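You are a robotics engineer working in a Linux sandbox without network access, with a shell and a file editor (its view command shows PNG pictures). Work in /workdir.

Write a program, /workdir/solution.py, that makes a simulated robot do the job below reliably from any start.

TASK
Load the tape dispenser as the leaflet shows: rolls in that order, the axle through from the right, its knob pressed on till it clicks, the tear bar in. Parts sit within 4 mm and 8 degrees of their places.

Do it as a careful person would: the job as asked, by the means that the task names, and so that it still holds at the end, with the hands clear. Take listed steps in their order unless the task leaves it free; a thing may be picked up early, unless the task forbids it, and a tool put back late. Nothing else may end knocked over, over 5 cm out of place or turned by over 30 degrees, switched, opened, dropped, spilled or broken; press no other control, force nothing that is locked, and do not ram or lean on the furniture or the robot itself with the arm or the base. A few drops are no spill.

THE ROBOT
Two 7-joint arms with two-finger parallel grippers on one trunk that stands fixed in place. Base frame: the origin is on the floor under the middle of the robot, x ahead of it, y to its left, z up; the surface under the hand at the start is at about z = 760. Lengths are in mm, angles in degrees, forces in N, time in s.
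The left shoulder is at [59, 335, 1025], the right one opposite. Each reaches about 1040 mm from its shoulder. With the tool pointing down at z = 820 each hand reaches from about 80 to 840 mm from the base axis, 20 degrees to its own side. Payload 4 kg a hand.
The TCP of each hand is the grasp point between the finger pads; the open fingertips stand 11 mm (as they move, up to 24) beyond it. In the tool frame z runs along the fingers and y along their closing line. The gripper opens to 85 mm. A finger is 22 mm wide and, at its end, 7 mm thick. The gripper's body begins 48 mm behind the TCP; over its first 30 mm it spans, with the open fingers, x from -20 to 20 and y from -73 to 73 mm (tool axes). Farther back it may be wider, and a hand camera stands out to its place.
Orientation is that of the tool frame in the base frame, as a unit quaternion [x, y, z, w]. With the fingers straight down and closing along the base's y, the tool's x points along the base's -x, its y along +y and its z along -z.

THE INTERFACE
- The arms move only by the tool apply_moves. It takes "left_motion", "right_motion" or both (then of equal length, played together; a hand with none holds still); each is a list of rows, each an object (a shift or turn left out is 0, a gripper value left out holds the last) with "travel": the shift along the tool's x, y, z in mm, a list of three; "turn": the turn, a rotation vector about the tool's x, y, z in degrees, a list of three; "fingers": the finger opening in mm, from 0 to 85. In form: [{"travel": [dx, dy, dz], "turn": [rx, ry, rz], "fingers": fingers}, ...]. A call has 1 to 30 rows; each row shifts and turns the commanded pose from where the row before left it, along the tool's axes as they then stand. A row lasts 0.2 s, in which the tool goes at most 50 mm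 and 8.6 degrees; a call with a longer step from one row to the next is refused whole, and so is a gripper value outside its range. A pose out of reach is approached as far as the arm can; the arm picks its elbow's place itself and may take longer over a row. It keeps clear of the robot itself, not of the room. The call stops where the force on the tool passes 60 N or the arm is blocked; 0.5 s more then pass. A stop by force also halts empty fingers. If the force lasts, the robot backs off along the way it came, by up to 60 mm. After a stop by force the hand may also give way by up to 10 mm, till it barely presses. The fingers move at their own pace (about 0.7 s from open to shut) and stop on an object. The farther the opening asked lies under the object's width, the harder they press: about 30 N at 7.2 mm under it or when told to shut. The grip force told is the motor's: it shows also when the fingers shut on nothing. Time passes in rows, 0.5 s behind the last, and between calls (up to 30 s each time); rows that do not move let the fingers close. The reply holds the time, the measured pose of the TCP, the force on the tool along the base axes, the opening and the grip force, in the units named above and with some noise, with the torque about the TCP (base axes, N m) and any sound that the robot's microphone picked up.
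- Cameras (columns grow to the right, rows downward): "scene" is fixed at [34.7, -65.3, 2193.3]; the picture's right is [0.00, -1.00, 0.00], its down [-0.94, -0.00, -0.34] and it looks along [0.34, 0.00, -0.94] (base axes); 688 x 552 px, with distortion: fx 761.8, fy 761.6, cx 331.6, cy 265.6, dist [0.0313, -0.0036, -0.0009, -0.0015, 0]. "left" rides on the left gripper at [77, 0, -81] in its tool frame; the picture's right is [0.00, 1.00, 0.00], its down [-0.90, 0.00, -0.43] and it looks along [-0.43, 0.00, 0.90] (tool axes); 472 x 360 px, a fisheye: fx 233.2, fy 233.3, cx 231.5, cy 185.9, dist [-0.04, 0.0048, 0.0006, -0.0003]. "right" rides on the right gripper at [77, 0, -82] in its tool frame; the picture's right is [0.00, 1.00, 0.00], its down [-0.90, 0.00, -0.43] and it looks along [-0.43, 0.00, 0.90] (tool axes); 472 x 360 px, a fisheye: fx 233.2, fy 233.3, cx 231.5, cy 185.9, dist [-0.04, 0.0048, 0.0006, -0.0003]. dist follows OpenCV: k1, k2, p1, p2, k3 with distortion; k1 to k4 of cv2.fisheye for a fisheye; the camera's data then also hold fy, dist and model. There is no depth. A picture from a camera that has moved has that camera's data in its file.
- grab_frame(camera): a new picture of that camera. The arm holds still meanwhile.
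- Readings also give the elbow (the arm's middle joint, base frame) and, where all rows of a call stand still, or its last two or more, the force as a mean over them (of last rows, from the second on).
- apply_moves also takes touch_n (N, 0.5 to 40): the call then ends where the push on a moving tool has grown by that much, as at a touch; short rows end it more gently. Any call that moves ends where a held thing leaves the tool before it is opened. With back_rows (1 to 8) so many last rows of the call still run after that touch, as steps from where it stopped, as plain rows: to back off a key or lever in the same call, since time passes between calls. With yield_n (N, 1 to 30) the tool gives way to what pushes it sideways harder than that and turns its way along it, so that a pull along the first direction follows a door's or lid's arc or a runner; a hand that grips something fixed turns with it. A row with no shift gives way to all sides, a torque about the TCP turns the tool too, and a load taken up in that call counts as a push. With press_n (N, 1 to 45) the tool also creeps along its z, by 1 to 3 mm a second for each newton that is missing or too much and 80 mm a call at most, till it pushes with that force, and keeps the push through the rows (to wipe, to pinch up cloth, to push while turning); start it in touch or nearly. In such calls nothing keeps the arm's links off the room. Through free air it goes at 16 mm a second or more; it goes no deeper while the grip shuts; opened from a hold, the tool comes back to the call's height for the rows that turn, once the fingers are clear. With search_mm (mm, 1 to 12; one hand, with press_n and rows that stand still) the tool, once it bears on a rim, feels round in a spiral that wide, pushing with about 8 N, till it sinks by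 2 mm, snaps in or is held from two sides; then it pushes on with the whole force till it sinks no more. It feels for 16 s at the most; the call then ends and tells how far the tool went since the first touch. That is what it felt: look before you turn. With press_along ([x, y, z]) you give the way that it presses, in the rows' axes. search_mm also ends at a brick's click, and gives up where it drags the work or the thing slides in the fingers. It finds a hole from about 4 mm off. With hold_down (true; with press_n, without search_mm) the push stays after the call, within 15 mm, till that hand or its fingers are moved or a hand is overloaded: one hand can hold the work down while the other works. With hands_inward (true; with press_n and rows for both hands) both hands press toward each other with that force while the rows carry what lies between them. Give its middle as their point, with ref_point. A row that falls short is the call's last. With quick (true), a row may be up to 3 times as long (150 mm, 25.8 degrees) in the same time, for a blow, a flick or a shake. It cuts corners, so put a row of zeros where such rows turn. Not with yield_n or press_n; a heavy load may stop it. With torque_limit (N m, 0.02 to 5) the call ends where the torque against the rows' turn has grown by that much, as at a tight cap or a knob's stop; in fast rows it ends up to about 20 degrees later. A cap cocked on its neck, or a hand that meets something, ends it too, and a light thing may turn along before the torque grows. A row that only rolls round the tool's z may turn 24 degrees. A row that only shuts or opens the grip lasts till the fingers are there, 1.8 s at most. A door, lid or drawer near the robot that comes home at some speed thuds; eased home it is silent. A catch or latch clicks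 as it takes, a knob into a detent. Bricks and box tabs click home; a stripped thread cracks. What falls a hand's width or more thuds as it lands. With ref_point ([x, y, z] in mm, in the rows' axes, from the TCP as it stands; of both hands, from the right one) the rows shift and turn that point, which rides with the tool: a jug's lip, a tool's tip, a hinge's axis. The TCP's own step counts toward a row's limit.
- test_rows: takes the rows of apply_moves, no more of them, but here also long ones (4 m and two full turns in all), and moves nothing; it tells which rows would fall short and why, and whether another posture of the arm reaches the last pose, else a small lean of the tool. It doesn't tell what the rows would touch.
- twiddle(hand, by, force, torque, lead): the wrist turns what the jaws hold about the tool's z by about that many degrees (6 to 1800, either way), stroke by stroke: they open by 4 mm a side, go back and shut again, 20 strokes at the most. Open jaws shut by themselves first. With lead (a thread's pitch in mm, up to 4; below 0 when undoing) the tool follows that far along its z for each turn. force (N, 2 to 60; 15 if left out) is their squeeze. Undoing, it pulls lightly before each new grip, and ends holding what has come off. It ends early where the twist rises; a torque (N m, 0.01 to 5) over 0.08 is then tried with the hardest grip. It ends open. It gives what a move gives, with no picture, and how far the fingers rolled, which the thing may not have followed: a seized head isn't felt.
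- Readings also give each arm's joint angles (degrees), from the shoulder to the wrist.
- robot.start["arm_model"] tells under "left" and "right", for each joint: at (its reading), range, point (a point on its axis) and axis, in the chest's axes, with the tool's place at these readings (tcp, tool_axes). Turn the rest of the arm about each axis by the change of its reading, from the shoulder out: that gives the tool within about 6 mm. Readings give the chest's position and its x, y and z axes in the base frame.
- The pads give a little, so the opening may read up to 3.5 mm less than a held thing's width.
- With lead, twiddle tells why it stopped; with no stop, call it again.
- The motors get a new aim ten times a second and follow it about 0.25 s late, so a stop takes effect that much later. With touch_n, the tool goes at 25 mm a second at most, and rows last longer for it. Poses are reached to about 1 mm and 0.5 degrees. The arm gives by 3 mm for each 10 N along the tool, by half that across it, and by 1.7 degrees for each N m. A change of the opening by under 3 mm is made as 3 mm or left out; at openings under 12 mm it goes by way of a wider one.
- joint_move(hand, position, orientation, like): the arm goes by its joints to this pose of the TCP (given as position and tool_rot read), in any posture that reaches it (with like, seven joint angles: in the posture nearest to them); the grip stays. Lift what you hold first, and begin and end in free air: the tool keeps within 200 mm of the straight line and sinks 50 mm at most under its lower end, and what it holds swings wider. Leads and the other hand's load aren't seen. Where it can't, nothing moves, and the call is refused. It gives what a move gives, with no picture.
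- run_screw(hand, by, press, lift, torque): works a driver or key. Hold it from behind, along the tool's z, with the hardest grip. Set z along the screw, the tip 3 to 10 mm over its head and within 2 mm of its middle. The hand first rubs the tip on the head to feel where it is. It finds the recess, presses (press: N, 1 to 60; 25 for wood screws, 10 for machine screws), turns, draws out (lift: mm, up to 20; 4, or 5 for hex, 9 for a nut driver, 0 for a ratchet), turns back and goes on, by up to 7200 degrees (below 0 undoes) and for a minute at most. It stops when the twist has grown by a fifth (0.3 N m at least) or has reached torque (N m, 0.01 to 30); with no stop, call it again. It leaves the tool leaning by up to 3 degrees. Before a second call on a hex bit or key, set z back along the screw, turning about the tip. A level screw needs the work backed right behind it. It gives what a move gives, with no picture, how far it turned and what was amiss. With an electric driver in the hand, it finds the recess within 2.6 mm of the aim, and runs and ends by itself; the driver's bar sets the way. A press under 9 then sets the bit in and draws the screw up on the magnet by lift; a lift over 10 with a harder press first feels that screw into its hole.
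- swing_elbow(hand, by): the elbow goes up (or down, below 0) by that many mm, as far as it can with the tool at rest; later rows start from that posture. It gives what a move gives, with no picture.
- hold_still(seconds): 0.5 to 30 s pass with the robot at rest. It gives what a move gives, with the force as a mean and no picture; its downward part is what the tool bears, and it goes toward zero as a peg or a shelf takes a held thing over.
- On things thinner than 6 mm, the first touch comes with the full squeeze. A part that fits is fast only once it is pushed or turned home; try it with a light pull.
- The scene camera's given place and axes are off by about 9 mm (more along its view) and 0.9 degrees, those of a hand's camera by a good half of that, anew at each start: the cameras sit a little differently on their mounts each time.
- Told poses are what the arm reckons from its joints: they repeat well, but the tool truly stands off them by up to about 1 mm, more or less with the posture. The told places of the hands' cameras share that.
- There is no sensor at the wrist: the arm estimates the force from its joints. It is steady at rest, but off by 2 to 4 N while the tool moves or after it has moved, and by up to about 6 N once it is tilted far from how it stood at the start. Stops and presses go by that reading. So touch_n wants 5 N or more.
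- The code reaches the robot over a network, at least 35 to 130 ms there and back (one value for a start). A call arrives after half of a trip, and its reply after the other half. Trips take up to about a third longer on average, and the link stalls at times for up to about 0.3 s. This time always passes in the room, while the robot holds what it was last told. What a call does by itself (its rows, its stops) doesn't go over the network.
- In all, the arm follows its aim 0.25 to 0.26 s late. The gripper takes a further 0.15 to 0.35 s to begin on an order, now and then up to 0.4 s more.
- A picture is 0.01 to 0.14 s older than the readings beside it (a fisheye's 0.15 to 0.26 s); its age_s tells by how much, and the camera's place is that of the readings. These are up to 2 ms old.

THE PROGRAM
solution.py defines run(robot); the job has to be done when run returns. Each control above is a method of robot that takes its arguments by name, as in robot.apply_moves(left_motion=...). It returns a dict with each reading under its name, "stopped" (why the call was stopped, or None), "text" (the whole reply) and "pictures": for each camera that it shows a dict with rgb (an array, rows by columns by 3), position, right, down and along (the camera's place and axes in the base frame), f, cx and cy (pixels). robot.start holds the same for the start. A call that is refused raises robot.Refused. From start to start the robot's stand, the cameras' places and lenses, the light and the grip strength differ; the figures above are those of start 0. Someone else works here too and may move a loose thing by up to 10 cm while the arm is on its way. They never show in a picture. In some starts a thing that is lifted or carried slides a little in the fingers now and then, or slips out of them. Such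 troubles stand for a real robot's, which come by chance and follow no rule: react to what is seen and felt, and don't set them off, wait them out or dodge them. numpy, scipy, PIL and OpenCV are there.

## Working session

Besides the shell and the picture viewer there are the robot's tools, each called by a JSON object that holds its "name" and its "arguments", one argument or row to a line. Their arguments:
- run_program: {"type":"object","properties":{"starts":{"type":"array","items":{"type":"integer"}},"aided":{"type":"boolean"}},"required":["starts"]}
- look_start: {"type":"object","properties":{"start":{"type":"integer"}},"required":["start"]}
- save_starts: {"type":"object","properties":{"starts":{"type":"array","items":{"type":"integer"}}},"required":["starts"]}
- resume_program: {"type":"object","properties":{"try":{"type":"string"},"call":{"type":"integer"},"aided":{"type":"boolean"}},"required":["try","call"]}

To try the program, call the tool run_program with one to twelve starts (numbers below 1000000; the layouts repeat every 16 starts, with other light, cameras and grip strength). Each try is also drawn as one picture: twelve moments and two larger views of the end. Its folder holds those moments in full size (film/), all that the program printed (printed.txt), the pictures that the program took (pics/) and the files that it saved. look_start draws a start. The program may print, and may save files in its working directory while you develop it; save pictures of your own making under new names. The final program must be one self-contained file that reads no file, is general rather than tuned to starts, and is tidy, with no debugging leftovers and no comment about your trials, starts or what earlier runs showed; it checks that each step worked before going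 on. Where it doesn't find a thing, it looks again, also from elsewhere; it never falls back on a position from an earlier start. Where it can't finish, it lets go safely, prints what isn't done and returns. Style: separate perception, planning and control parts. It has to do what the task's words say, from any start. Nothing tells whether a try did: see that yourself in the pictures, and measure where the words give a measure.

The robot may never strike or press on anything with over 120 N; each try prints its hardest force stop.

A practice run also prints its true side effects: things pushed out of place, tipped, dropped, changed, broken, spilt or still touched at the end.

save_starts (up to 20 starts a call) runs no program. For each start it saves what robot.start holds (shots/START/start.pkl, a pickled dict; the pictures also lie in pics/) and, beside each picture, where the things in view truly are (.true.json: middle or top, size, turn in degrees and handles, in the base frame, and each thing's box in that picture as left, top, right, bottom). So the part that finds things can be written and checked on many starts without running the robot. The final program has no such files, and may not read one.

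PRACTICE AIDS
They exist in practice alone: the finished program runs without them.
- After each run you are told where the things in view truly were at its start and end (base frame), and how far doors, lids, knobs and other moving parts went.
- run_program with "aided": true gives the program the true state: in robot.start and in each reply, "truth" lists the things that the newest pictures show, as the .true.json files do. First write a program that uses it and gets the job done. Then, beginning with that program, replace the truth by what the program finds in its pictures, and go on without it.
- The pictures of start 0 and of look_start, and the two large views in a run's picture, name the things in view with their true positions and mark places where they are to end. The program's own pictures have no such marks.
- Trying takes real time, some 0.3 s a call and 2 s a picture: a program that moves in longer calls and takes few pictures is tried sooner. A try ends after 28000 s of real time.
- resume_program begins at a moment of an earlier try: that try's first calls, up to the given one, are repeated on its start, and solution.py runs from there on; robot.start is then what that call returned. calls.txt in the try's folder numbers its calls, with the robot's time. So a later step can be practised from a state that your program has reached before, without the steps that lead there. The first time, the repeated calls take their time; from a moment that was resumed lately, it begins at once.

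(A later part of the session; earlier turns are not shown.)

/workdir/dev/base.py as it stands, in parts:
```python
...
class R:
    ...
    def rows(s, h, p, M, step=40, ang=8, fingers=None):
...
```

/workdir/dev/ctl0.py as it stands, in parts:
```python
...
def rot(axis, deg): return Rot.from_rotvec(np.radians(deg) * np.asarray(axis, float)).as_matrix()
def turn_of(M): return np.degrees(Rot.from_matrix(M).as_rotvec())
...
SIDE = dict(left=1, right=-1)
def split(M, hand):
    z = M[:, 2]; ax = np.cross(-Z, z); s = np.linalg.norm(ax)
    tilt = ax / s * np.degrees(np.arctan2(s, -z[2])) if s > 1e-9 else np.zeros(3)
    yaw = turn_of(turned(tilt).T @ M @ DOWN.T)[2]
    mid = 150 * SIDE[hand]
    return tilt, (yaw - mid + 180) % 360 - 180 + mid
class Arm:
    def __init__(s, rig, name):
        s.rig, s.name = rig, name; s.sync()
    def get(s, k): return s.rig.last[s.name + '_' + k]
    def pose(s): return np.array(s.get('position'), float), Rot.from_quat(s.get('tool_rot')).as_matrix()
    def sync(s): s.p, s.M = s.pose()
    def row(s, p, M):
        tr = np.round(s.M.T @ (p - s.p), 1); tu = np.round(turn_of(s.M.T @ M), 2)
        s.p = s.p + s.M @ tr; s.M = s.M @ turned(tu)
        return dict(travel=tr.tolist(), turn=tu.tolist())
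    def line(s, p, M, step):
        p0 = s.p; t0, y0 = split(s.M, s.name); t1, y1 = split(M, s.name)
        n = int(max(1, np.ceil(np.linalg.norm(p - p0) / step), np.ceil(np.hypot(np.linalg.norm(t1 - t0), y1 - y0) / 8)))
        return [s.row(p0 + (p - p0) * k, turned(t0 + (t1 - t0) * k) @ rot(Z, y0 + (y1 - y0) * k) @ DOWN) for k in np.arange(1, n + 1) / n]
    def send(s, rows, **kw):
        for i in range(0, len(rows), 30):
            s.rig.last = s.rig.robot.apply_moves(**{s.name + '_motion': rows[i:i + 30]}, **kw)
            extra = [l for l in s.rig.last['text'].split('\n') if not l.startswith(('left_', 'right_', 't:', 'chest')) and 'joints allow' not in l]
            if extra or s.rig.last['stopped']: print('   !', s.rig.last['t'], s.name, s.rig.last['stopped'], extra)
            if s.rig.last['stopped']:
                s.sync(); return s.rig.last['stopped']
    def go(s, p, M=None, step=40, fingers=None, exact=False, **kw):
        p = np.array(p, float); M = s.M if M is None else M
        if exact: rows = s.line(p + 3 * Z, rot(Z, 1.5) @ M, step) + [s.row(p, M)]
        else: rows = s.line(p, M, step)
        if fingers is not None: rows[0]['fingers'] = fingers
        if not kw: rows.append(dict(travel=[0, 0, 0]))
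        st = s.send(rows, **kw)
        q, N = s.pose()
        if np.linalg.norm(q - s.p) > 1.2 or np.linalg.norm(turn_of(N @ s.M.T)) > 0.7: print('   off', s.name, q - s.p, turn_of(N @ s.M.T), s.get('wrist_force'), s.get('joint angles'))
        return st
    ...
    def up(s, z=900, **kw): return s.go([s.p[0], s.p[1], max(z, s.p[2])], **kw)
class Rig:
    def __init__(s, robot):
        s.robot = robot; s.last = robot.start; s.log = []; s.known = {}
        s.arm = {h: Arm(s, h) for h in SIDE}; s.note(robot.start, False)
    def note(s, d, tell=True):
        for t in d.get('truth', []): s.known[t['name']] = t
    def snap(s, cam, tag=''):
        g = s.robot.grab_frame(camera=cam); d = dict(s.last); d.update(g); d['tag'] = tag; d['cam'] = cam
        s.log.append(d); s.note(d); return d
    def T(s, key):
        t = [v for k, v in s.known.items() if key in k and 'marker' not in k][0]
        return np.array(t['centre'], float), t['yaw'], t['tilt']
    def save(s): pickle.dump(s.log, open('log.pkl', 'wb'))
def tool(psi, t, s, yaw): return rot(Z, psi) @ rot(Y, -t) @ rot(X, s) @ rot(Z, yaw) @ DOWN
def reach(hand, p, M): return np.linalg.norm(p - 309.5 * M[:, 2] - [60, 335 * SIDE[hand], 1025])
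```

```bash
cd /workdir; head -8 runs/010_start0/printed.txt
```

```text
   off left [ 0.43  1.7  -0.34] [ 0.08 -0.08  0.  ] [-0.2, 2.8, -0.2] [35.1, 57.8, 12.1, 54.0, -10.6, 69.0, -114.7]
    None [] None
a 193.4 L [  0.4 -20.3  -0.3] [-0.2, 2.8, -0.2] R [ 0.   0.  -0.1] [2.5, -4.4, 1.3] [620.   0. 807.] [ 620. -114.  807.] (array([ 607., -109.,  799.]), -90.0) 19
    None [] None
f20 195.7 L [  1.2 -21.3  -0.3] [-4.7, 20.0, 3.8] R [0.4 0.5 0. ] [-0.7, -20.3, 1.2] [621.   0. 807.] [ 621. -114.  807.] (array([ 607., -108.,  799.]), -90.0) 35
    None ['heard: snap'] snap
f30 198.0 L [  2.3 -24.4  -0.6] [-4.9, 30.8, 7.1] R [ 1.2  3.3 -0.3] [-0.5, -29.2, 1.4] [622.  -1. 807.] [ 622. -114.  807.] (array([ 608., -108.,  799.]), -90.0) 55
    None [] None
```

```bash
cd /workdir
python3 - <<'EOF'
s=open('dev/ctl0.py').read()
a=s.index("    def go(s, p"); b=s.index("class Rig")
s=s[:a]+'''    def to(s, p, M=None, step=48, fingers=None, exact=False):
        p = np.array(p, float); M = s.M if M is None else M
        if exact: rows = s.line(p + 3 * Z, rot(Z, 1.5) @ M, step) + [s.row(p, M)]
        else: rows = s.line(p, M, step)
        if fingers is not None: rows[0]['fingers'] = fingers
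        s.q += rows; return s
    def fing(s, w): s.q.append(dict(fingers=w)); return s
    def up(s, z=890, **kw): return s.to([s.p[0], s.p[1], max(z, s.p[2])], **kw)
    def run(s, settle=True, **kw):
        rows, s.q = s.q, []
        if settle and not kw: rows.append(dict(travel=[0, 0, 0]))
        st = s.send(rows, **kw); q, N = s.pose()
        if np.linalg.norm(q - s.p) > 1.8 or np.linalg.norm(turn_of(N @ s.M.T)) > 0.7: print('   off', s.name, q - s.p, turn_of(N @ s.M.T), s.get('wrist_force'), s.get('joint angles'))
        return st
'''+s[b:]
s=s.replace("s.rig, s.name = rig, name; s.sync()","s.rig, s.name = rig, name; s.sync(); s.q = []")
s=s.replace("""        for t in d.get('truth', []): s.known[t['name']] = t""","""        for t in d.get('truth', []):
            o = s.known.get(t['name'])
            if o and t['name'] != s.held and np.linalg.norm(np.subtract(o['centre'], t['centre'])) > 4.5: print('CHANGED', s.last['t'], t['name'], o['centre'], '->', t['centre'], t['yaw'], t['tilt'])
            s.known[t['name']] = t""").replace("s.known = {}","s.known = {}; s.held = None")
s=s.replace("    def save(s)","""    def both(s, **kw):
        L, R = s.arm['left'], s.arm['right']; n = max(len(L.q), len(R.q)) + 1
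        l, r = [a.q + [dict(travel=[0, 0, 0])] * (n - len(a.q)) for a in (L, R)]; L.q, R.q = [], []
        for i in range(0, n, 30):
            s.last = s.robot.apply_moves(left_motion=l[i:i + 30], right_motion=r[i:i + 30], **kw)
            if s.last['stopped'] or s.last.get('heard'): print('   !!', s.last['t'], s.last['stopped'], s.last.get('heard'))
    def save(s)""")
open('dev/ctl1.py','w').write(s)
EOF
cat > dev/e7.py <<'EOF'
ORDER = 'teal yellow purple red green orange blue'.split()
class Lost(Exception): pass
def stand(r):
    c, yaw, _ = r.T('stand'); psi = yaw + 90
    return np.array([c[0], c[1], 771.]), psi, rot(Z, psi)
def least(hand, c, psi, s, yaw, depth, tmax=24):
    for t in range(0, tmax + 1, 2):
        M = tool(psi, t, s, yaw); d = max(reach(hand, c - depth * M[:, 2] + dz * Z, M) for dz in (0, 70))
        if d < 700: break
    return t + max(0, d - 700) * 2, t
def look(a, tgt, d, yaw, t0=0, s=0):
    for t in range(t0, 50, 3):
        M = tool(0, t, s, yaw); p = np.array(tgt) - M @ [-0.43, 0, 0.903] * d - M @ [77, 0, -81.5]
        if reach(a.name, p, M) < 700: break
    return a.to(p, M)
def inhand(r, a, key, nominal):
    c2, yw, tl = r.T(key); p, N = a.pose(); inh = N.T @ (c2 - p); dev = inh - nominal
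    if np.linalg.norm(dev) > 1.6 or a.get('width') < 2: print('  SLID', key, dev, yw, tl, 'w', a.get('width'), r.last['t'])
    if np.linalg.norm(dev) > 20:
        print('LOST', key, c2, yw, tl); a.up(960).run(); r.snap(a.name, 'lost'); r.snap('scene', 'lost'); print(r.T(key)); raise Lost
    return inh if np.linalg.norm(dev) > 1.6 else np.array(nominal, float)
def job(r):
    L, Rt = r.arm['left'], r.arm['right']
    PARK = dict(left=[400, 330, 1000], right=[400, -330, 1000])
    pickle.dump(r.robot.start, open('start.pkl', 'wb'))
    o, psi, S = stand(r)
    look(L, o + [20, 270, 40], 230, 0, 15); look(Rt, o + [0, -30, 30], 200, 0, 0); r.both(); r.snap('left', 'leaflet'); r.snap('right', 'cal0')
    look(Rt, o + [0, -20, 30], 200, -135, 0); Rt.run(); r.snap('right', 'cal1')
    look(Rt, o + [-60, -230, 30], 230, -270, 0); look(L, o + [0, 60, 30], 220, 0, 0, -15); r.both(); r.snap('right', 'cal2'); r.snap('left', 'cal0')
    Rt.to(PARK['right'], tool(0, 0, 0, 90)); look(L, o + [0, 60, 30], 200, 90, 0, -10); r.both(); r.snap('left', 'cal1')
    cur = L
    for k, col in enumerate(ORDER):
        key = col + ' tape'; c, _, _ = r.T(key); o, psi, S = stand(r); slot = o + S @ [13, 62.1 - 20.7 * k + 0.3, 36.5]
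        opts = []
        for h in SIDE:
            for s in (0, 5, 10, 15):
                s = -s * SIDE[h]; c1, t1 = least(h, c, 0, s, 90, 16); c2, t2 = least(h, slot, psi, s, 90, 16)
                opts.append((max(c1, c2) + 0.9 * abs(s) + (8 if h != cur.name else 0), h, s, t1, t2))
        _, h, s, t1, t2 = min(opts); a = r.arm[h]; print(col, min(opts))
        if cur is not a: cur.up(930).to(PARK[cur.name]).run()
        cur = a; yw = 0
        for i in range(3):
            M = tool(yw, t1, s, 90); a.to(c - 16 * M[:, 2] + 70 * Z, M, fingers=60, exact=True).run(); r.snap(h, 'over ' + col)
            c2, yw, tl = r.T(key); yw = (yw + 90) % 180 - 90
            if np.linalg.norm(c2 - c) < 2: break
            print('MOVED', col, c, c2, yw, tl); c = c2
        c = c + [0.4, 0, 0]; r.held = col + ' tape roll'
        a.to(c - 46 * M[:, 2], M).to(c - 16 * M[:, 2], M, step=15).fing(38).run(False); w = a.get('width')
        if abs(w - 45.3) > 1: print('  w', w); r.snap(h, 'missed')
        M = tool(psi, t2, s, 90); a.to(a.p + 70 * Z, step=35)
        for i in range(3):
            a.to(slot - 16 * M[:, 2] + 55 * Z, M, exact=True).run(); r.snap(h, 'hover ' + col)
            o, psi, S = stand(r); slot2 = o + S @ [13, 62.1 - 20.7 * k + 0.3, 36.5]
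            if np.linalg.norm(slot2 - slot) < 2: break
            print('STAND MOVED', o, psi); slot = slot2; M = tool(psi, t2, s, 90)
        inh = inhand(r, a, key, [0, 0, 16])
        a.to(slot - M @ inh + 16 * Z, step=20).to(slot - M @ inh + 0.3 * Z, step=4).run(False)
        a.fing(54).to(a.p - 30 * M[:, 2], step=30).up(890).run(); r.snap(h, 'placed ' + col); r.held = None
        c2, yw, tl = r.T(key); o, psi, S = stand(r); print('  placed', S.T @ (c2 - o), yw, tl, 'stand', o, psi)
    if cur is L: L.up(930).to(PARK['left'], tool(0, 0, 0, 270))
    else: L.to(PARK['left'], tool(0, 0, 0, 270))
    c, yw, _ = r.T('wooden axle'); yw = 0
    for i in range(3):
        head = c + rot(Z, yw) @ [0.4, -104, 0]; M = tool(yw, 0, 0, -90); Rt.to(head - 16 * M[:, 2] + 90 * Z, M, fingers=50, exact=True); r.both(); r.snap('right', 'over axle')
        c2, yw, tl = r.T('wooden axle')
        if np.linalg.norm(c2 - c) < 2: break
        print('MOVED axle', c, c2, yw, tl); c = c2
    r.held = 'wooden axle'
    Rt.to(head - 14 * M[:, 2], step=25).fing(0).to(Rt.p + 50 * Z, step=25)
    o, psi, S = stand(r); home = o + S @ [13, -95.5 - 14, 36]
    _, t = least('right', home - 215 * Y, psi, 0, -90, 14); M = tool(psi, t, 0, -90)
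    Rt.to(home - 14 * M[:, 2] - 225 * S[:, 1] + 30 * Z, M).to(home - 14 * M[:, 2] - 220 * S[:, 1], M, exact=True)
    look(L, o + [0, -90, 40], 200, 270, 0, -35); r.both(); r.snap('right', 'axle held'); r.snap('left', 'axle tip')
    inhand(r, Rt, 'wooden axle', [104, 0, 14])
    o, psi, S = stand(r); home = o + S @ [13, -95.5 - 14, 36]
    stop = o + S @ [13, 95.5 + 12, 36]; _, t2 = least('left', stop, psi, 0, 270, 14, 40); N = tool(psi, t2, 0, 270)
    L.to(stop - 14 * N[:, 2] + 80 * Z + 10 * Y, N, fingers=36).run(); r.snap('left', 'over stop'); L.to(stop - 14 * N[:, 2] + 10 * Y, N, exact=True, step=30).to(stop - 14 * N[:, 2], step=5).run(False)
    Rt.to(home - 14 * M[:, 2] - 180 * S[:, 1], step=8).to(home - 14 * M[:, 2] - 100 * S[:, 1], step=20).run(); r.snap('right', 'axle 100')
    Rt.to(home - 14 * M[:, 2] - 35 * S[:, 1], step=20).to(home - 14 * M[:, 2] + 2 * S[:, 1], step=7).run(); r.snap('right', 'axle in'); r.held = None
    o, psi, S = stand(r); print(' axle', Rt.get('wrist_force'), L.get('wrist_force'), S.T @ (r.T('wooden axle')[0] - o), o, psi)
    L.to(L.p + 8 * Y).up(890)
    c, yw, _ = r.T('knob'); yw = 180; _, t1 = least('left', c, 0, 0, 270, 18)
    for i in range(3):
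        M = tool(yw - 180, t1, 0, 270); L.to(c - 18 * M[:, 2] + 70 * Z, M, fingers=44, exact=True).run(); r.snap('left', 'over knob')
        c2, yw, tl = r.T('knob')
        if np.linalg.norm(c2 - c) < 2: break
        print('MOVED knob', c, c2, yw, tl); c = c2
    r.held = 'red axle knob'
    L.to(c - 18 * M[:, 2] + 2 * Y, step=25).fing(0).up(870, step=35)
    o, psi, S = stand(r); seat = o + S @ [13, 95.5 + 2 + 11 + 2, 36]; N = tool(psi, t2, 0, 270)
    L.to(seat - 18 * N[:, 2] + 22 * S[:, 1] + 50 * Z, N).to(seat - 18 * N[:, 2] + 22 * S[:, 1], N, exact=True, step=25).run(); r.snap('left', 'knob held')
    inh = inhand(r, L, 'knob', [-2, 0, 18])
    L.to(seat - N @ inh - 2 * S[:, 1], step=4).run(False)
    still = [dict(travel=[0, 0, 0])]; mid = (L.pose()[0] + Rt.pose()[0]) / 2; ref = (Rt.pose()[1].T @ (mid - Rt.pose()[0])).tolist()
    for f in (18, 24, 30, 36, 42):
        r.last = r.robot.apply_moves(left_motion=still * 5, right_motion=still * 5, press_n=f, hands_inward=True, ref_point=ref); print('  press', f, L.get('wrist_force'), Rt.get('wrist_force'), r.last.get('heard'), r.last['stopped'])
        if r.last.get('heard'): break
    r.last = r.robot.apply_moves(left_motion=still * 8, right_motion=still * 8, press_n=1, hands_inward=True, ref_point=ref); print('  unload', L.get('wrist_force'), Rt.get('wrist_force'), r.last.get('heard'), r.last['stopped'])
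    L.sync(); Rt.sync(); r.snap('left', 'pressed')
    L.fing(44).up(900, step=30); Rt.fing(44).up(900, step=30); r.both(); r.snap('left', 'knob done'); r.held = None
    c, yw, _ = r.T('tear bar'); L.to(PARK['left'])
    for i in range(3):
        M = tool(yw + 90, 0, 0, -90); Rt.to(c + 90 * Z, M, fingers=24, exact=True); r.both(); r.snap('right', 'over bar')
        c2, yw, tl = r.T('tear bar')
        if np.linalg.norm(c2 - c) < 2: break
        print('MOVED bar', c, c2, yw, tl); c = c2
    r.held = 'tear bar'
    Rt.to(c + 24 * Z + 0.4 * X, step=25).fing(0).up(880, step=30)
    o, psi, S = stand(r); seat = o + S @ [-32.2, 0.3, 40 + 24]; M = tool(psi, 0, 0, -90)
    Rt.to(seat + 45 * Z, M).to(seat + 27 * Z, M, exact=True).run(); r.snap('right', 'bar held'); inhand(r, Rt, 'tear bar', [0, 0, 24])
    Rt.to(seat - 2 * Z, step=4).run(); print('bar down', Rt.pose()[0] - seat, Rt.get('wrist_force')); r.snap('right', 'bar in')
    Rt.fing(16).up(900).run(); r.snap('right', 'end'); o, psi, S = stand(r)
    for n in ['wooden axle', 'knob', 'tear bar']: c, yw, tl = r.T(n); print(n, S.T @ (c - o), yw - psi, tl)
def run(robot):
    r = Rig(robot); t0 = time.time()
    try: job(r)
    except Lost: pass
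    finally: r.save(); print('wall', time.time() - t0)
EOF
cat dev/ctl1.py dev/e7.py > solution.py; python3 -c "import solution"
```

```text
(no output)
```

{"name": "run_program", "arguments": {
  "starts": [1,2,3,4,5,6,7,8],
  "aided": true
}}

```text
start 1: the program ran to its end; ended at 22 s after 21 calls; force stops 0; side effects: none; picture: runs/011_start1/film.png
truly, at the start (base frame, mm): teal tape roll middle [574.0, 194.0, 794.0], turned 0.0 degrees; yellow tape roll middle [463.0, 98.0, 794.0], turned 0.0 degrees; purple tape roll middle [464.0, 146.0, 794.0], turned 0.0 degrees; red tape roll middle [464.0, 242.0, 794.0], turned 0.0 degrees; green tape roll middle [574.0, 146.0, 794.0], turned 0.0 degrees; orange tape roll middle [464.0, 194.0, 794.0], turned 0.0 degrees; blue tape roll middle [574.0, 242.0, 794.0], turned 0.0 degrees; wooden axle middle [463.0, -340.0, 796.0], turned 0.0 degrees; tear bar middle [450.0, -100.0, 783.0], turned -90.0 degrees; red axle knob middle [464.0, 40.0, 785.0], turned 180.0 degrees; black tape roll middle [464.0, 290.0, 794.0], turned 0.0 degrees; pink tape roll middle [574.0, 290.0, 794.0], turned 0.0 degrees; tape dispenser leaflet middle [732.0, 300.0, 893.0], turned -90.0 degrees; tape stand middle [557.0, -60.0, 799.0], turned -90.0 degrees; tape project board middle [525.0, -80.0, 776.0], turned -90.0 degrees; green marker middle [725.0, -90.0, 789.0], turned -179.0 degrees
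truly, at the end (base frame, mm): teal tape roll middle [574.0, 194.0, 794.0], turned 0.0 degrees; yellow tape roll middle [463.0, 98.0, 794.0], turned 0.0 degrees; purple tape roll middle [464.0, 146.0, 794.0], turned 0.0 degrees; red tape roll middle [464.0, 242.0, 794.0], turned 0.0 degrees; green tape roll middle [574.0, 146.0, 794.0], turned 0.0 degrees; orange tape roll middle [464.0, 194.0, 794.0], turned 0.0 degrees; blue tape roll middle [574.0, 242.0, 794.0], turned 0.0 degrees; wooden axle middle [463.0, -341.0, 796.0], turned 0.0 degrees; tear bar middle [450.0, -100.0, 783.0], turned -90.0 degrees; red axle knob middle [464.0, 40.0, 785.0], turned 180.0 degrees; tape project board middle [525.0, -80.0, 776.0], turned -90.0 degrees; tape stand middle [560.0, -72.0, 799.0], turned -90.0 degrees; black tape roll middle [464.0, 290.0, 794.0], turned 0.0 degrees; pink tape roll middle [574.0, 290.0, 794.0], turned 0.0 degrees; cap of the green marker middle [726.0, -141.0, 790.0], turned -179.0 degrees; green marker middle [725.0, -90.0, 789.0], turned -179.0 degrees
teal (0.0, 'left', 0, 0, 0)
   ! 14.3 left None ['left hand out of reach, approached as far as the arm can: row 1 (row 1: joint 7 at its end (1 is at the shoulder); short by 44.0 mm and 2.0 degrees)']
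   off left [ -28.43 -167.34   31.23] [-11.69  -9.41 -74.33] [-0.1, 0.1, 0.8] [62.1, 71.2, 99.5, 81.9, -85.9, 106.3, -175.4]
   off left [ -28.54 -181.95   35.53] [-11.6   -8.98 -74.23] [-1.0, 5.1, 5.9] [63.3, 71.9, 88.7, 84.1, -84.7, 95.3, -175.4]
  w 39.2
CHANGED 16.9 tape stand [557.0, -60.0, 799.0] -> [560.0, -72.0, 799.0] -90.0 0
   off left [-210.31  -20.59   41.85] [-11.7   -9.07 -74.45] [2.2, 0.0, -0.2] [89.8, 70.0, 109.9, 107.6, -77.6, 106.8, -174.5]
STAND MOVED [560. -72. 771.] 0.0
   off left [-224.71  -14.89   43.35] [-11.52  -9.07 -74.46] [1.0, 2.1, 1.0] [89.6, 75.6, 116.4, 108.2, -80.6, 114.6, -174.4]
  SLID teal tape [-280.98  175.2    57.48] 0.0 90 w 38.5 20.8
LOST teal tape [574. 194. 794.] 0.0 90
   off left [-224.31    5.22   41.35] [-11.69  -9.42 -74.44] [-0.1, 1.0, -0.2] [89.8, 64.7, 119.2, 102.4, -71.1, 114.9, -175.4]
(array([574., 194., 794.]), 0.0, 90)
wall 70.83463907241821

start 2: the program ran to its end; ended at 114 s after 75 calls; force stops 0; side effects: none; picture: runs/011_start2/film.png
truly, at the start (base frame, mm): teal tape roll middle [723.0, 44.0, 794.0], turned 0.0 degrees; yellow tape roll middle [613.0, -52.0, 794.0], turned 0.0 degrees; purple tape roll middle [613.0, -4.0, 794.0], turned 0.0 degrees; red tape roll middle [613.0, 92.0, 794.0], turned 0.0 degrees; green tape roll middle [723.0, -4.0, 794.0], turned 0.0 degrees; orange tape roll middle [613.0, 44.0, 794.0], turned 0.0 degrees; blue tape roll middle [723.0, 92.0, 794.0], turned 0.0 degrees; wooden axle middle [613.0, -491.0, 796.0], turned 0.0 degrees; tear bar middle [600.0, -250.0, 783.0], turned -90.0 degrees; red axle knob middle [614.0, -110.0, 785.0], turned 180.0 degrees; black tape roll middle [614.0, 140.0, 794.0], turned 0.0 degrees;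 pink tape roll middle [724.0, 140.0, 794.0], turned 0.0 degrees; tape project board middle [675.0, -230.0, 776.0], turned -90.0 degrees; tape stand middle [707.0, -210.0, 799.0], turned -90.0 degrees; tape dispenser leaflet middle [882.0, 150.0, 893.0], turned -90.0 degrees
truly, at the end (base frame, mm): teal tape roll middle [720.0, -148.0, 807.0], turned 180.0 degrees; yellow tape roll middle [718.0, -168.0, 807.0], turned 0.0 degrees; purple tape roll middle [718.0, -189.0, 808.0], turned 0.0 degrees; red tape roll middle [722.0, -210.0, 808.0], turned 180.0 degrees; green tape roll middle [720.0, -231.0, 808.0], turned -180.0 degrees; orange tape roll middle [718.0, -252.0, 807.0], turned 0.0 degrees; blue tape roll middle [718.0, -272.0, 808.0], turned 180.0 degrees; wooden axle middle [613.0, -491.0, 796.0], turned 0.0 degrees; tear bar middle [600.0, -250.0, 783.0], turned -90.0 degrees; red axle knob middle [614.0, -110.0, 785.0], turned 180.0 degrees; tape stand middle [707.0, -210.0, 799.0], turned -90.0 degrees; tape project board middle [675.0, -230.0, 776.0], turned -90.0 degrees; green marker middle [875.0, -240.0, 789.0], turned -179.0 degrees; cap of the green marker middle [876.0, -291.0, 790.0], turned -179.0 degrees; blue marker middle [893.0, -239.0, 790.0], turned 0.0 degrees; cap of the blue marker middle [894.0, -290.0, 790.0], turned 0.0 degrees
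teal (26.0, 'right', 0, 18, 2)
  placed [13. 62. 36.] 180.0 90 stand [ 707. -210.  771.] 0.0
yellow (2.0, 'right', 0, 0, 2)
  placed [11. 42. 36.] 0.0 90 stand [ 707. -210.  771.] 0.0
purple (0.0, 'right', 0, 0, 0)
  placed [11. 21. 37.] 0.0 90 stand [ 707. -210.  771.] 0.0
red (6.0, 'right', 0, 6, 0)
  placed [15.  0. 37.] 180.0 90 stand [ 707. -210.  771.] 0.0
green (12.0, 'right', 0, 12, 0)
  placed [ 13. -21.  37.] -180.0 90 stand [ 707. -210.  771.] 0.0
orange (0.0, 'right', 0, 0, 0)
  placed [ 11. -42.  36.] 0.0 90 stand [ 707. -210.  771.] 0.0
blue (24.0, 'right', 0, 24, 0)
  placed [ 11. -62.  37.] 180.0 90 stand [ 707. -210.  771.] 0.0
  SLID wooden axle [ -55.49 -107.71    3.99] 0.0 90 w 0.0 111.1
LOST wooden axle [ 613. -491.  796.] 0.0 90
(array([ 613., -491.,  796.]), 0.0, 90)
wall 372.25625228881836

start 3: the program ran to its end; ended at 108 s after 75 calls; force stops 0; side effects: none; picture: runs/011_start3/film.png
truly, at the start (base frame, mm): teal tape roll middle [623.0, 94.0, 794.0], turned 0.0 degrees; yellow tape roll middle [513.0, -2.0, 794.0], turned 0.0 degrees; purple tape roll middle [513.0, 46.0, 794.0], turned 0.0 degrees; red tape roll middle [514.0, 142.0, 794.0], turned 0.0 degrees; green tape roll middle [623.0, 46.0, 794.0], turned 0.0 degrees; orange tape roll middle [513.0, 94.0, 794.0], turned 0.0 degrees; blue tape roll middle [624.0, 142.0, 794.0], turned 0.0 degrees; wooden axle middle [513.0, -441.0, 796.0], turned 0.0 degrees; tear bar middle [500.0, -200.0, 783.0], turned -90.0 degrees; red axle knob middle [514.0, -60.0, 785.0], turned 180.0 degrees; black tape roll middle [514.0, 190.0, 794.0], turned 0.0 degrees; pink tape roll middle [624.0, 190.0, 794.0], turned 0.0 degrees; tape project board middle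 [575.0, -180.0, 776.0], turned -90.0 degrees; tape stand middle [607.0, -160.0, 799.0], turned -90.0 degrees; tape dispenser leaflet middle [782.0, 200.0, 893.0], turned -90.0 degrees
truly, at the end (base frame, mm): teal tape roll middle [622.0, -98.0, 808.0], turned 0.0 degrees; yellow tape roll middle [618.0, -118.0, 807.0], turned 0.0 degrees; purple tape roll middle [618.0, -139.0, 807.0], turned 0.0 degrees; red tape roll middle [618.0, -160.0, 808.0], turned 0.0 degrees; green tape roll middle [619.0, -181.0, 808.0], turned 0.0 degrees; orange tape roll middle [618.0, -201.0, 807.0], turned 0.0 degrees; blue tape roll middle [620.0, -222.0, 807.0], turned 180.0 degrees; wooden axle middle [513.0, -441.0, 796.0], turned 0.0 degrees; tear bar middle [500.0, -200.0, 783.0], turned -90.0 degrees; red axle knob middle [514.0, -60.0, 785.0], turned 180.0 degrees; tape stand middle [607.0, -160.0, 799.0], turned -90.0 degrees; tape project board middle [575.0, -180.0, 776.0], turned -90.0 degrees; green marker middle [775.0, -190.0, 789.0], turned -179.0 degrees; cap of the green marker middle [776.0, -241.0, 790.0], turned -179.0 degrees; blue marker middle [793.0, -189.0, 790.0], turned 0.0 degrees; cap of the blue marker middle [794.0, -240.0, 790.0], turned 0.0 degrees
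teal (8.0, 'left', 0, 0, 8)
  placed [15. 62. 37.] 0.0 90 stand [ 607. -160.  771.] 0.0
yellow (8.0, 'right', 0, 0, 0)
  placed [11. 42. 36.] 0.0 90 stand [ 607. -160.  771.] 0.0
purple (0.0, 'right', 0, 0, 0)
  placed [11. 21. 36.] 0.0 90 stand [ 607. -160.  771.] 0.0
red (0.0, 'right', 0, 0, 0)
  placed [11.  0. 37.] 0.0 90 stand [ 607. -160.  771.] 0.0
green (0.0, 'right', 0, 0, 0)
  placed [ 12. -21.  37.] 0.0 90 stand [ 607. -160.  771.] 0.0
orange (0.0, 'right', 0, 0, 0)
  placed [ 11. -41.  36.] 0.0 90 stand [ 607. -160.  771.] 0.0
blue (14.0, 'right', 0, 14, 0)
  placed [ 13. -62.  36.] 180.0 90 stand [ 607. -160.  771.] 0.0
  SLID wooden axle [ -55.67 -106.7    11.58] 0.0 90 w 0.0 106.5
LOST wooden axle [ 513. -441.  796.] 0.0 90
(array([ 513., -441.,  796.]), 0.0, 90)
wall 351.30337595939636

start 4: the program ran to its end; ended at 16 s after 19 calls; force stops 0; side effects: none; picture: runs/011_start4/film.png
truly, at the start (base frame, mm): teal tape roll middle [724.0, 194.0, 794.0], turned 0.0 degrees; yellow tape roll middle [613.0, 98.0, 794.0], turned 0.0 degrees; purple tape roll middle [614.0, 146.0, 794.0], turned 0.0 degrees; red tape roll middle [614.0, 242.0, 794.0], turned 0.0 degrees; green tape roll middle [724.0, 146.0, 794.0], turned 0.0 degrees; orange tape roll middle [614.0, 194.0, 794.0], turned 0.0 degrees; blue tape roll middle [724.0, 242.0, 794.0], turned 0.0 degrees; wooden axle middle [613.0, -341.0, 796.0], turned 0.0 degrees; tear bar middle [600.0, -100.0, 783.0], turned -90.0 degrees; red axle knob middle [614.0, 40.0, 785.0], turned 180.0 degrees; tape project board middle [675.0, -80.0, 776.0], turned -90.0 degrees; tape stand middle [707.0, -60.0, 799.0], turned -90.0 degrees; black tape roll middle [614.0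, 290.0, 794.0], turned 0.0 degrees; pink tape roll middle [724.0, 290.0, 794.0], turned 0.0 degrees; green marker middle [875.0, -90.0, 789.0], turned -179.0 degrees; blue marker middle [893.0, -89.0, 790.0], turned 0.0 degrees
truly, at the end (base frame, mm): teal tape roll middle [724.0, 194.0, 794.0], turned 0.0 degrees; yellow tape roll middle [613.0, 98.0, 794.0], turned 0.0 degrees; purple tape roll middle [614.0, 146.0, 794.0], turned 0.0 degrees; red tape roll middle [614.0, 242.0, 794.0], turned 0.0 degrees; green tape roll middle [724.0, 146.0, 794.0], turned 0.0 degrees; orange tape roll middle [614.0, 194.0, 794.0], turned 0.0 degrees; blue tape roll middle [724.0, 242.0, 794.0], turned 0.0 degrees; wooden axle middle [613.0, -341.0, 796.0], turned 0.0 degrees; tear bar middle [600.0, -100.0, 783.0], turned -90.0 degrees; red axle knob middle [614.0, 40.0, 785.0], turned 180.0 degrees; tape stand middle [707.0, -60.0, 799.0], turned -90.0 degrees; tape project board middle [675.0, -80.0, 776.0], turned -90.0 degrees; cap of the green marker middle [876.0, -141.0, 790.0], turned -179.0 degrees; cap of the blue marker middle [894.0, -140.0, 790.0], turned 0.0 degrees; green marker middle [875.0, -90.0, 789.0], turned -179.0 degrees; cap of the orange marker middle [912.0, -140.0, 790.0], turned 1.0 degrees
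teal (14.0, 'left', 0, 0, 14)
   ! 10.7 left None ['left hand out of reach, approached as far as the arm can: row 1 (row 1: joint 1 at its end (1 is at the shoulder); short by 46.0 mm and 3.0 degrees)']
   off left [ -33.81 -132.73   35.63] [ -7.88 -11.59 -81.21] [-1.3, -1.2, 1.2] [175.3, -71.6, 94.2, 49.7, 66.9, 87.5, 125.6]
   ! 11.7 left None ['left hand out of reach, approached as far as the arm can: row 2 (row 2: joint 1 at its end (1 is at the shoulder); short by 8.0 mm and 0.0 degrees)']
   off left [ -30.21 -140.84   59.73] [ -7.69 -11.75 -80.64] [-0.3, 0.7, 1.1] [175.3, -75.1, 95.7, 52.1, 69.0, 83.2, 123.8]
  w 60.5
   off left [-217.02   42.77   49.93] [ -7.79 -12.   -80.79] [-0.4, 0.3, 0.4] [153.4, -65.7, 84.9, 103.5, 65.3, 61.9, 93.6]
  SLID teal tape [-241.31  163.73   59.11] 0.0 90 w 60.5 14.2
LOST teal tape [724. 194. 794.] 0.0 90
   off left [-221.5    60.47   48.7 ] [ -7.62 -12.01 -80.78] [-1.4, 0.7, 0.0] [150.4, -60.1, 77.2, 97.7, 56.5, 70.2, 98.1]
(array([724., 194., 794.]), 0.0, 90)
wall 49.336852073669434

start 5: the program ran to its end; ended at 121 s after 75 calls; force stops 0; side effects: none; picture: runs/011_start5/film.png
truly, at the start (base frame, mm): teal tape roll middle [723.0, 94.0, 794.0], turned 0.0 degrees; yellow tape roll middle [613.0, -2.0, 794.0], turned 0.0 degrees; purple tape roll middle [613.0, 46.0, 794.0], turned 0.0 degrees; red tape roll middle [614.0, 142.0, 794.0], turned 0.0 degrees; green tape roll middle [723.0, 46.0, 794.0], turned 0.0 degrees; orange tape roll middle [613.0, 94.0, 794.0], turned 0.0 degrees; blue tape roll middle [724.0, 142.0, 794.0], turned 0.0 degrees; wooden axle middle [613.0, -441.0, 796.0], turned 0.0 degrees; tear bar middle [600.0, -200.0, 783.0], turned -90.0 degrees; red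 axle knob middle [614.0, -60.0, 785.0], turned 180.0 degrees; black tape roll middle [614.0, 190.0, 794.0], turned 0.0 degrees; pink tape roll middle [724.0, 190.0, 794.0], turned 0.0 degrees; tape project board middle [675.0, -180.0, 776.0], turned -90.0 degrees; tape stand middle [707.0, -160.0, 799.0], turned -90.0 degrees; tape dispenser leaflet middle [882.0, 200.0, 893.0], turned -90.0 degrees
truly, at the end (base frame, mm): teal tape roll middle [721.0, -97.0, 808.0], turned 0.0 degrees; yellow tape roll middle [719.0, -118.0, 808.0], turned 0.0 degrees; purple tape roll middle [718.0, -138.0, 807.0], turned 0.0 degrees; red tape roll middle [722.0, -159.0, 807.0], turned 180.0 degrees; green tape roll middle [719.0, -180.0, 808.0], turned 180.0 degrees; orange tape roll middle [720.0, -201.0, 807.0], turned 179.0 degrees; blue tape roll middle [718.0, -222.0, 808.0], turned 180.0 degrees; wooden axle middle [613.0, -441.0, 796.0], turned 0.0 degrees; tear bar middle [600.0, -200.0, 783.0], turned -90.0 degrees; red axle knob middle [614.0, -60.0, 785.0], turned 180.0 degrees; tape stand middle [707.0, -160.0, 799.0], turned -90.0 degrees; tape project board middle [675.0, -180.0, 776.0], turned -90.0 degrees; green marker middle [875.0, -190.0, 789.0], turned -179.0 degrees; cap of the green marker middle [876.0, -241.0, 790.0], turned -179.0 degrees; blue marker middle [893.0, -189.0, 790.0], turned 0.0 degrees; cap of the blue marker middle [894.0, -240.0, 790.0], turned 0.0 degrees
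teal (24.0, 'left', 0, 6, 24)
  placed [14. 62. 37.] 0.0 90 stand [ 707. -160.  771.] 0.0
yellow (12.0, 'right', 0, 0, 4)
  placed [12. 42. 37.] 0.0 90 stand [ 707. -160.  771.] 0.0
purple (4.0, 'right', 0, 0, 4)
  placed [11. 22. 36.] 0.0 90 stand [ 707. -160.  771.] 0.0
red (12.0, 'right', 0, 12, 2)
  placed [15.  1. 36.] 180.0 90 stand [ 707. -160.  771.] 0.0
green (18.0, 'right', 0, 18, 2)
  placed [ 12. -20.  37.] 180.0 90 stand [ 707. -160.  771.] 0.0
orange (6.0, 'right', 0, 6, 0)
  placed [ 13. -41.  36.] 179.0 90 stand [ 707. -160.  771.] 0.0
blue (33.0, 'right', 10, 24, 0)
  placed [ 11. -62.  37.] 180.0 90 stand [ 707. -160.  771.] 0.0
  SLID wooden axle [ -56.06 -107.23   10.86] 0.0 90 w 0.0 118.0
LOST wooden axle [ 613. -441.  796.] 0.0 90
(array([ 613., -441.,  796.]), 0.0, 90)
wall 383.745370388031

start 6: the program ran to its end; ended at 108 s after 75 calls; force stops 0; side effects: none; picture: runs/011_start6/film.png
truly, at the start (base frame, mm): teal tape roll middle [624.0, 144.0, 794.0], turned 0.0 degrees; yellow tape roll middle [513.0, 48.0, 794.0], turned 0.0 degrees; purple tape roll middle [513.0, 96.0, 794.0], turned 0.0 degrees; red tape roll middle [514.0, 192.0, 794.0], turned 0.0 degrees; green tape roll middle [623.0, 96.0, 794.0], turned 0.0 degrees; orange tape roll middle [514.0, 144.0, 794.0], turned 0.0 degrees; blue tape roll middle [624.0, 192.0, 794.0], turned 0.0 degrees; wooden axle middle [513.0, -391.0, 796.0], turned 0.0 degrees; tear bar middle [500.0, -150.0, 783.0], turned -90.0 degrees; red axle knob middle [514.0, -10.0, 785.0], turned 180.0 degrees; black tape roll middle [514.0, 240.0, 794.0], turned 0.0 degrees; tape stand middle [607.0, -110.0, 799.0], turned -90.0 degrees; tape project board middle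 [575.0, -130.0, 776.0], turned -90.0 degrees; pink tape roll middle [624.0, 240.0, 794.0], turned 0.0 degrees
truly, at the end (base frame, mm): teal tape roll middle [619.0, -48.0, 808.0], turned 0.0 degrees; yellow tape roll middle [619.0, -68.0, 808.0], turned 0.0 degrees; purple tape roll middle [622.0, -89.0, 808.0], turned 0.0 degrees; red tape roll middle [621.0, -111.0, 807.0], turned 0.0 degrees; green tape roll middle [622.0, -130.0, 807.0], turned 0.0 degrees; orange tape roll middle [618.0, -151.0, 807.0], turned 0.0 degrees; blue tape roll middle [622.0, -172.0, 807.0], turned 180.0 degrees; wooden axle middle [513.0, -391.0, 796.0], turned 0.0 degrees; tear bar middle [500.0, -150.0, 783.0], turned -90.0 degrees; red axle knob middle [514.0, -10.0, 785.0], turned 180.0 degrees; tape stand middle [607.0, -110.0, 799.0], turned -90.0 degrees; tape project board middle [575.0, -130.0, 776.0], turned -90.0 degrees; green marker middle [775.0, -140.0, 789.0], turned -179.0 degrees; cap of the green marker middle [776.0, -191.0, 790.0], turned -179.0 degrees; blue marker middle [793.0, -139.0, 790.0], turned 0.0 degrees; cap of the blue marker middle [794.0, -190.0, 790.0], turned 0.0 degrees
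teal (2.0, 'left', 0, 0, 2)
  placed [12. 62. 37.] 0.0 90 stand [ 607. -110.  771.] 0.0
yellow (4.0, 'left', 0, 0, 4)
  placed [12. 42. 37.] 0.0 90 stand [ 607. -110.  771.] 0.0
purple (6.0, 'left', 0, 0, 6)
  placed [15. 21. 37.] 0.0 90 stand [ 607. -110.  771.] 0.0
red (10.0, 'left', 0, 0, 10)
  placed [14. -1. 36.] 0.0 90 stand [ 607. -110.  771.] 0.0
green (12.0, 'left', 0, 0, 12)
  placed [ 15. -20.  36.] 0.0 90 stand [ 607. -110.  771.] 0.0
orange (8.0, 'right', 0, 0, 0)
  placed [ 11. -41.  37.] 0.0 90 stand [ 607. -110.  771.] 0.0
blue (21.5, 'right', 15, 8, 0)
  placed [ 15. -62.  36.] 180.0 90 stand [ 607. -110.  771.] 0.0
  SLID wooden axle [ -56.07 -107.6    11.34] 0.0 90 w 0.0 106.4
LOST wooden axle [ 513. -391.  796.] 0.0 90
(array([ 513., -391.,  796.]), 0.0, 90)
wall 356.35304045677185

start 7: the program ran to its end; ended at 101 s after 74 calls; force stops 0; side effects: none; picture: runs/011_start7/film.png
truly, at the start (base frame, mm): teal tape roll middle [574.0, 194.0, 794.0], turned 0.0 degrees; yellow tape roll middle [463.0, 98.0, 794.0], turned 0.0 degrees; purple tape roll middle [464.0, 146.0, 794.0], turned 0.0 degrees; red tape roll middle [464.0, 242.0, 794.0], turned 0.0 degrees; green tape roll middle [574.0, 146.0, 794.0], turned 0.0 degrees; orange tape roll middle [464.0, 194.0, 794.0], turned 0.0 degrees; blue tape roll middle [574.0, 242.0, 794.0], turned 0.0 degrees; wooden axle middle [463.0, -340.0, 796.0], turned 0.0 degrees; tear bar middle [450.0, -100.0, 783.0], turned -90.0 degrees; red axle knob middle [464.0, 40.0, 785.0], turned 180.0 degrees; black tape roll middle [464.0, 290.0, 794.0], turned 0.0 degrees; tape stand middle [557.0, -60.0, 799.0], turned -90.0 degrees; tape project board middle [525.0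, -80.0, 776.0], turned -90.0 degrees; pink tape roll middle [574.0, 290.0, 794.0], turned 0.0 degrees; tape dispenser leaflet middle [732.0, 300.0, 893.0], turned -90.0 degrees; green marker middle [725.0, -90.0, 789.0], turned -179.0 degrees
truly, at the end (base frame, mm): teal tape roll middle [568.0, 3.0, 807.0], turned 0.0 degrees; yellow tape roll middle [568.0, -18.0, 808.0], turned 0.0 degrees; purple tape roll middle [568.0, -39.0, 807.0], turned 0.0 degrees; red tape roll middle [568.0, -60.0, 807.0], turned 0.0 degrees; green tape roll middle [568.0, -80.0, 807.0], turned 0.0 degrees; orange tape roll middle [568.0, -101.0, 807.0], turned 0.0 degrees; blue tape roll middle [571.0, -122.0, 808.0], turned 0.0 degrees; wooden axle middle [463.0, -340.0, 796.0], turned 0.0 degrees; tear bar middle [450.0, -100.0, 783.0], turned -90.0 degrees; red axle knob middle [464.0, 40.0, 785.0], turned 180.0 degrees; tape stand middle [557.0, -60.0, 799.0], turned -90.0 degrees; tape project board middle [525.0, -80.0, 776.0], turned -90.0 degrees; green marker middle [725.0, -90.0, 789.0], turned -179.0 degrees; cap of the green marker middle [726.0, -141.0, 790.0], turned -179.0 degrees; blue marker middle [743.0, -89.0, 790.0], turned 0.0 degrees; cap of the blue marker middle [744.0, -140.0, 790.0], turned 0.0 degrees
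teal (0.0, 'left', 0, 0, 0)
  placed [11. 63. 36.] 0.0 90 stand [557. -60. 771.] 0.0
yellow (0.0, 'left', 0, 0, 0)
  placed [11. 42. 37.] 0.0 90 stand [557. -60. 771.] 0.0
purple (0.0, 'left', 0, 0, 0)
  placed [11. 21. 36.] 0.0 90 stand [557. -60. 771.] 0.0
red (0.0, 'left', 0, 0, 0)
  placed [11.  0. 36.] 0.0 90 stand [557. -60. 771.] 0.0
green (0.0, 'left', 0, 0, 0)
  placed [ 11. -20.  36.] 0.0 90 stand [557. -60. 771.] 0.0
orange (0.0, 'left', 0, 0, 0)
  placed [ 11. -41.  36.] 0.0 90 stand [557. -60. 771.] 0.0
blue (2.0, 'left', 0, 0, 2)
  placed [ 14. -62.  37.] 0.0 90 stand [557. -60. 771.] 0.0
  SLID wooden axle [ -54.84 -107.64   11.02] 0.0 90 w 0.0 99.1
LOST wooden axle [ 463. -340.  796.] 0.0 90
(array([ 463., -340.,  796.]), 0.0, 90)
wall 338.4514789581299

start 8: the program ran to its end; ended at 158 s after 101 calls; force stops 0; side effects: none; picture: runs/011_start8/film.png
truly, at the start (base frame, mm): teal tape roll middle [723.0, 44.0, 794.0], turned 0.0 degrees; yellow tape roll middle [613.0, -52.0, 794.0], turned 0.0 degrees; purple tape roll middle [613.0, -4.0, 794.0], turned 0.0 degrees; red tape roll middle [613.0, 92.0, 794.0], turned 0.0 degrees; green tape roll middle [723.0, -4.0, 794.0], turned 0.0 degrees; orange tape roll middle [613.0, 44.0, 794.0], turned 0.0 degrees; blue tape roll middle [723.0, 92.0, 794.0], turned 0.0 degrees; wooden axle middle [613.0, -491.0, 796.0], turned 0.0 degrees; tear bar middle [600.0, -250.0, 783.0], turned -90.0 degrees; red axle knob middle [614.0, -110.0, 785.0], turned 180.0 degrees; black tape roll middle [614.0, 140.0, 794.0], turned 0.0 degrees; tape project board middle [675.0, -230.0, 776.0], turned -90.0 degrees; tape stand middle [707.0, -210.0, 799.0], turned -90.0 degrees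; pink tape roll middle [724.0, 140.0, 794.0], turned 0.0 degrees
truly, at the end (base frame, mm): teal tape roll middle [724.0, -141.0, 808.0], turned -178.0 degrees; yellow tape roll middle [725.0, -161.0, 808.0], turned 1.0 degrees; purple tape roll middle [724.0, -183.0, 808.0], turned 1.0 degrees; red tape roll middle [726.0, -204.0, 808.0], turned -179.0 degrees; green tape roll middle [725.0, -225.0, 808.0], turned -179.0 degrees; orange tape roll middle [728.0, -245.0, 808.0], turned 1.0 degrees; blue tape roll middle [727.0, -267.0, 808.0], turned -180.0 degrees; wooden axle middle [721.0, -413.0, 782.0], turned 8.0 degrees; tear bar middle [681.0, -205.0, 811.0], turned -89.0 degrees; red axle knob middle [764.0, -92.0, 785.0], turned 4.0 degrees; tape stand middle [713.0, -204.0, 799.0], turned -89.0 degrees; tape project board middle [675.0, -230.0, 776.0], turned -90.0 degrees; green marker middle [875.0, -240.0, 789.0], turned -179.0 degrees; blue marker middle [893.0, -239.0, 790.0], turned 0.0 degrees; cap of the green marker middle [876.0, -291.0, 790.0], turned -179.0 degrees; orange marker middle [911.0, -239.0, 789.0], turned 1.0 degrees
07. -210.  771.] 0.0
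blue (24.0, 'right', 0, 24, 0)
  placed [ 11. -62.  37.] 180.0 90 stand [ 707. -210.  771.] 0.0
  SLID wooden axle [-0.97  0.61 13.4 ] 133.0 94 w 28.1 113.7
   ! 120.9 right stopped in row 9 (right hand): the held thing left the tool; the commanded pose is now the measured one ['stopped in row 9 (right hand): the held thing left the tool; the commanded pose is now the measured one']
CHANGED 120.9 teal tape roll [719.0, -148.0, 808.0] -> [721.0, -142.0, 807.0] -180.0 90
CHANGED 120.9 yellow tape roll [720.0, -169.0, 807.0] -> [721.0, -163.0, 807.0] 1.0 90
CHANGED 120.9 purple tape roll [718.0, -188.0, 808.0] -> [720.0, -184.0, 807.0] 0.0 90
CHANGED 120.9 red tape roll [722.0, -210.0, 807.0] -> [722.0, -205.0, 808.0] -179.0 90
CHANGED 120.9 orange tape roll [718.0, -251.0, 808.0] -> [720.0, -245.0, 807.0] 0.0 90
CHANGED 120.9 blue tape roll [718.0, -272.0, 808.0] -> [721.0, -268.0, 807.0] 180.0 90
CHANGED 120.9 tape stand [707.0, -210.0, 799.0] -> [709.0, -204.0, 799.0] -89.0 0
 axle [-1.7, -2.7, -0.1] [-0.5, 2.3, 2.7] [   8.35 -209.18   11.  ] [ 709. -204.  771.] 1.0
   off left [1.62 2.75 0.21] [-0.02 -0.1   0.24] [-0.1, 0.2, 2.1] [40.8, 59.5, 1.0, 41.3, 4.6, 73.1, -131.8]
   off left [1.94 3.76 1.15] [ 0.29 -0.16  0.64] [0.1, 1.4, 1.5] [41.3, 61.0, 9.0, 53.0, 12.2, 46.7, -136.6]
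  SLID knob [-3.65  1.03  0.64] -177.0 90 w 27.7 130.4
   off left [1.78 3.67 0.55] [ 0.39 -0.22  0.58] [0.0, 2.1, 0.8] [42.4, 62.7, 9.2, 49.0, 11.8, 49.3, -137.3]
  press 18 [-3.6, 14.4, 5.8] [-1.5, -15.1, -0.3] None None
  press 24 [-6.3, 22.1, 5.8] [-2.3, -24.0, 0.2] None None
  press 30 [-8.3, 29.1, 6.4] [-0.4, -30.1, -0.4] None None
  press 36 [-7.6, 34.1, 7.5] [-0.7, -35.0, -0.6] None None
  press 42 [-1.6, 1.8, 2.3] [-1.4, -1.1, -2.0] None stopped in row 5 (left hand): the arm was blocked; the commanded pose is now the measured one
  unload [-1.3, 0.8, 2.0] [-1.4, 0.4, -0.7] None None
CHANGED 142.9 green tape roll [720.0, -226.0, 808.0] -> [725.0, -225.0, 808.0] -179.0 90
CHANGED 142.9 orange tape roll [720.0, -245.0, 807.0] -> [728.0, -245.0, 808.0] 1.0 90
CHANGED 142.9 blue tape roll [721.0, -268.0, 807.0] -> [727.0, -267.0, 808.0] -179.0 90
   ! 153.1 right None ['stops so far: 1']
   ! 155.7 right None ['stops so far: 1']
bar down [ 0.    0.26 -0.7 ] [-0.3, -2.2, 3.9]
   ! 157.6 right None ['stops so far: 1']
wooden axle [   4.35 -209.11   11.  ] 7.0 91
knob [ 52.95 111.09  14.  ] 3.0 90
tear bar [-32.01  -0.44  40.  ] -90.0 0
wall 588.700306892395
```

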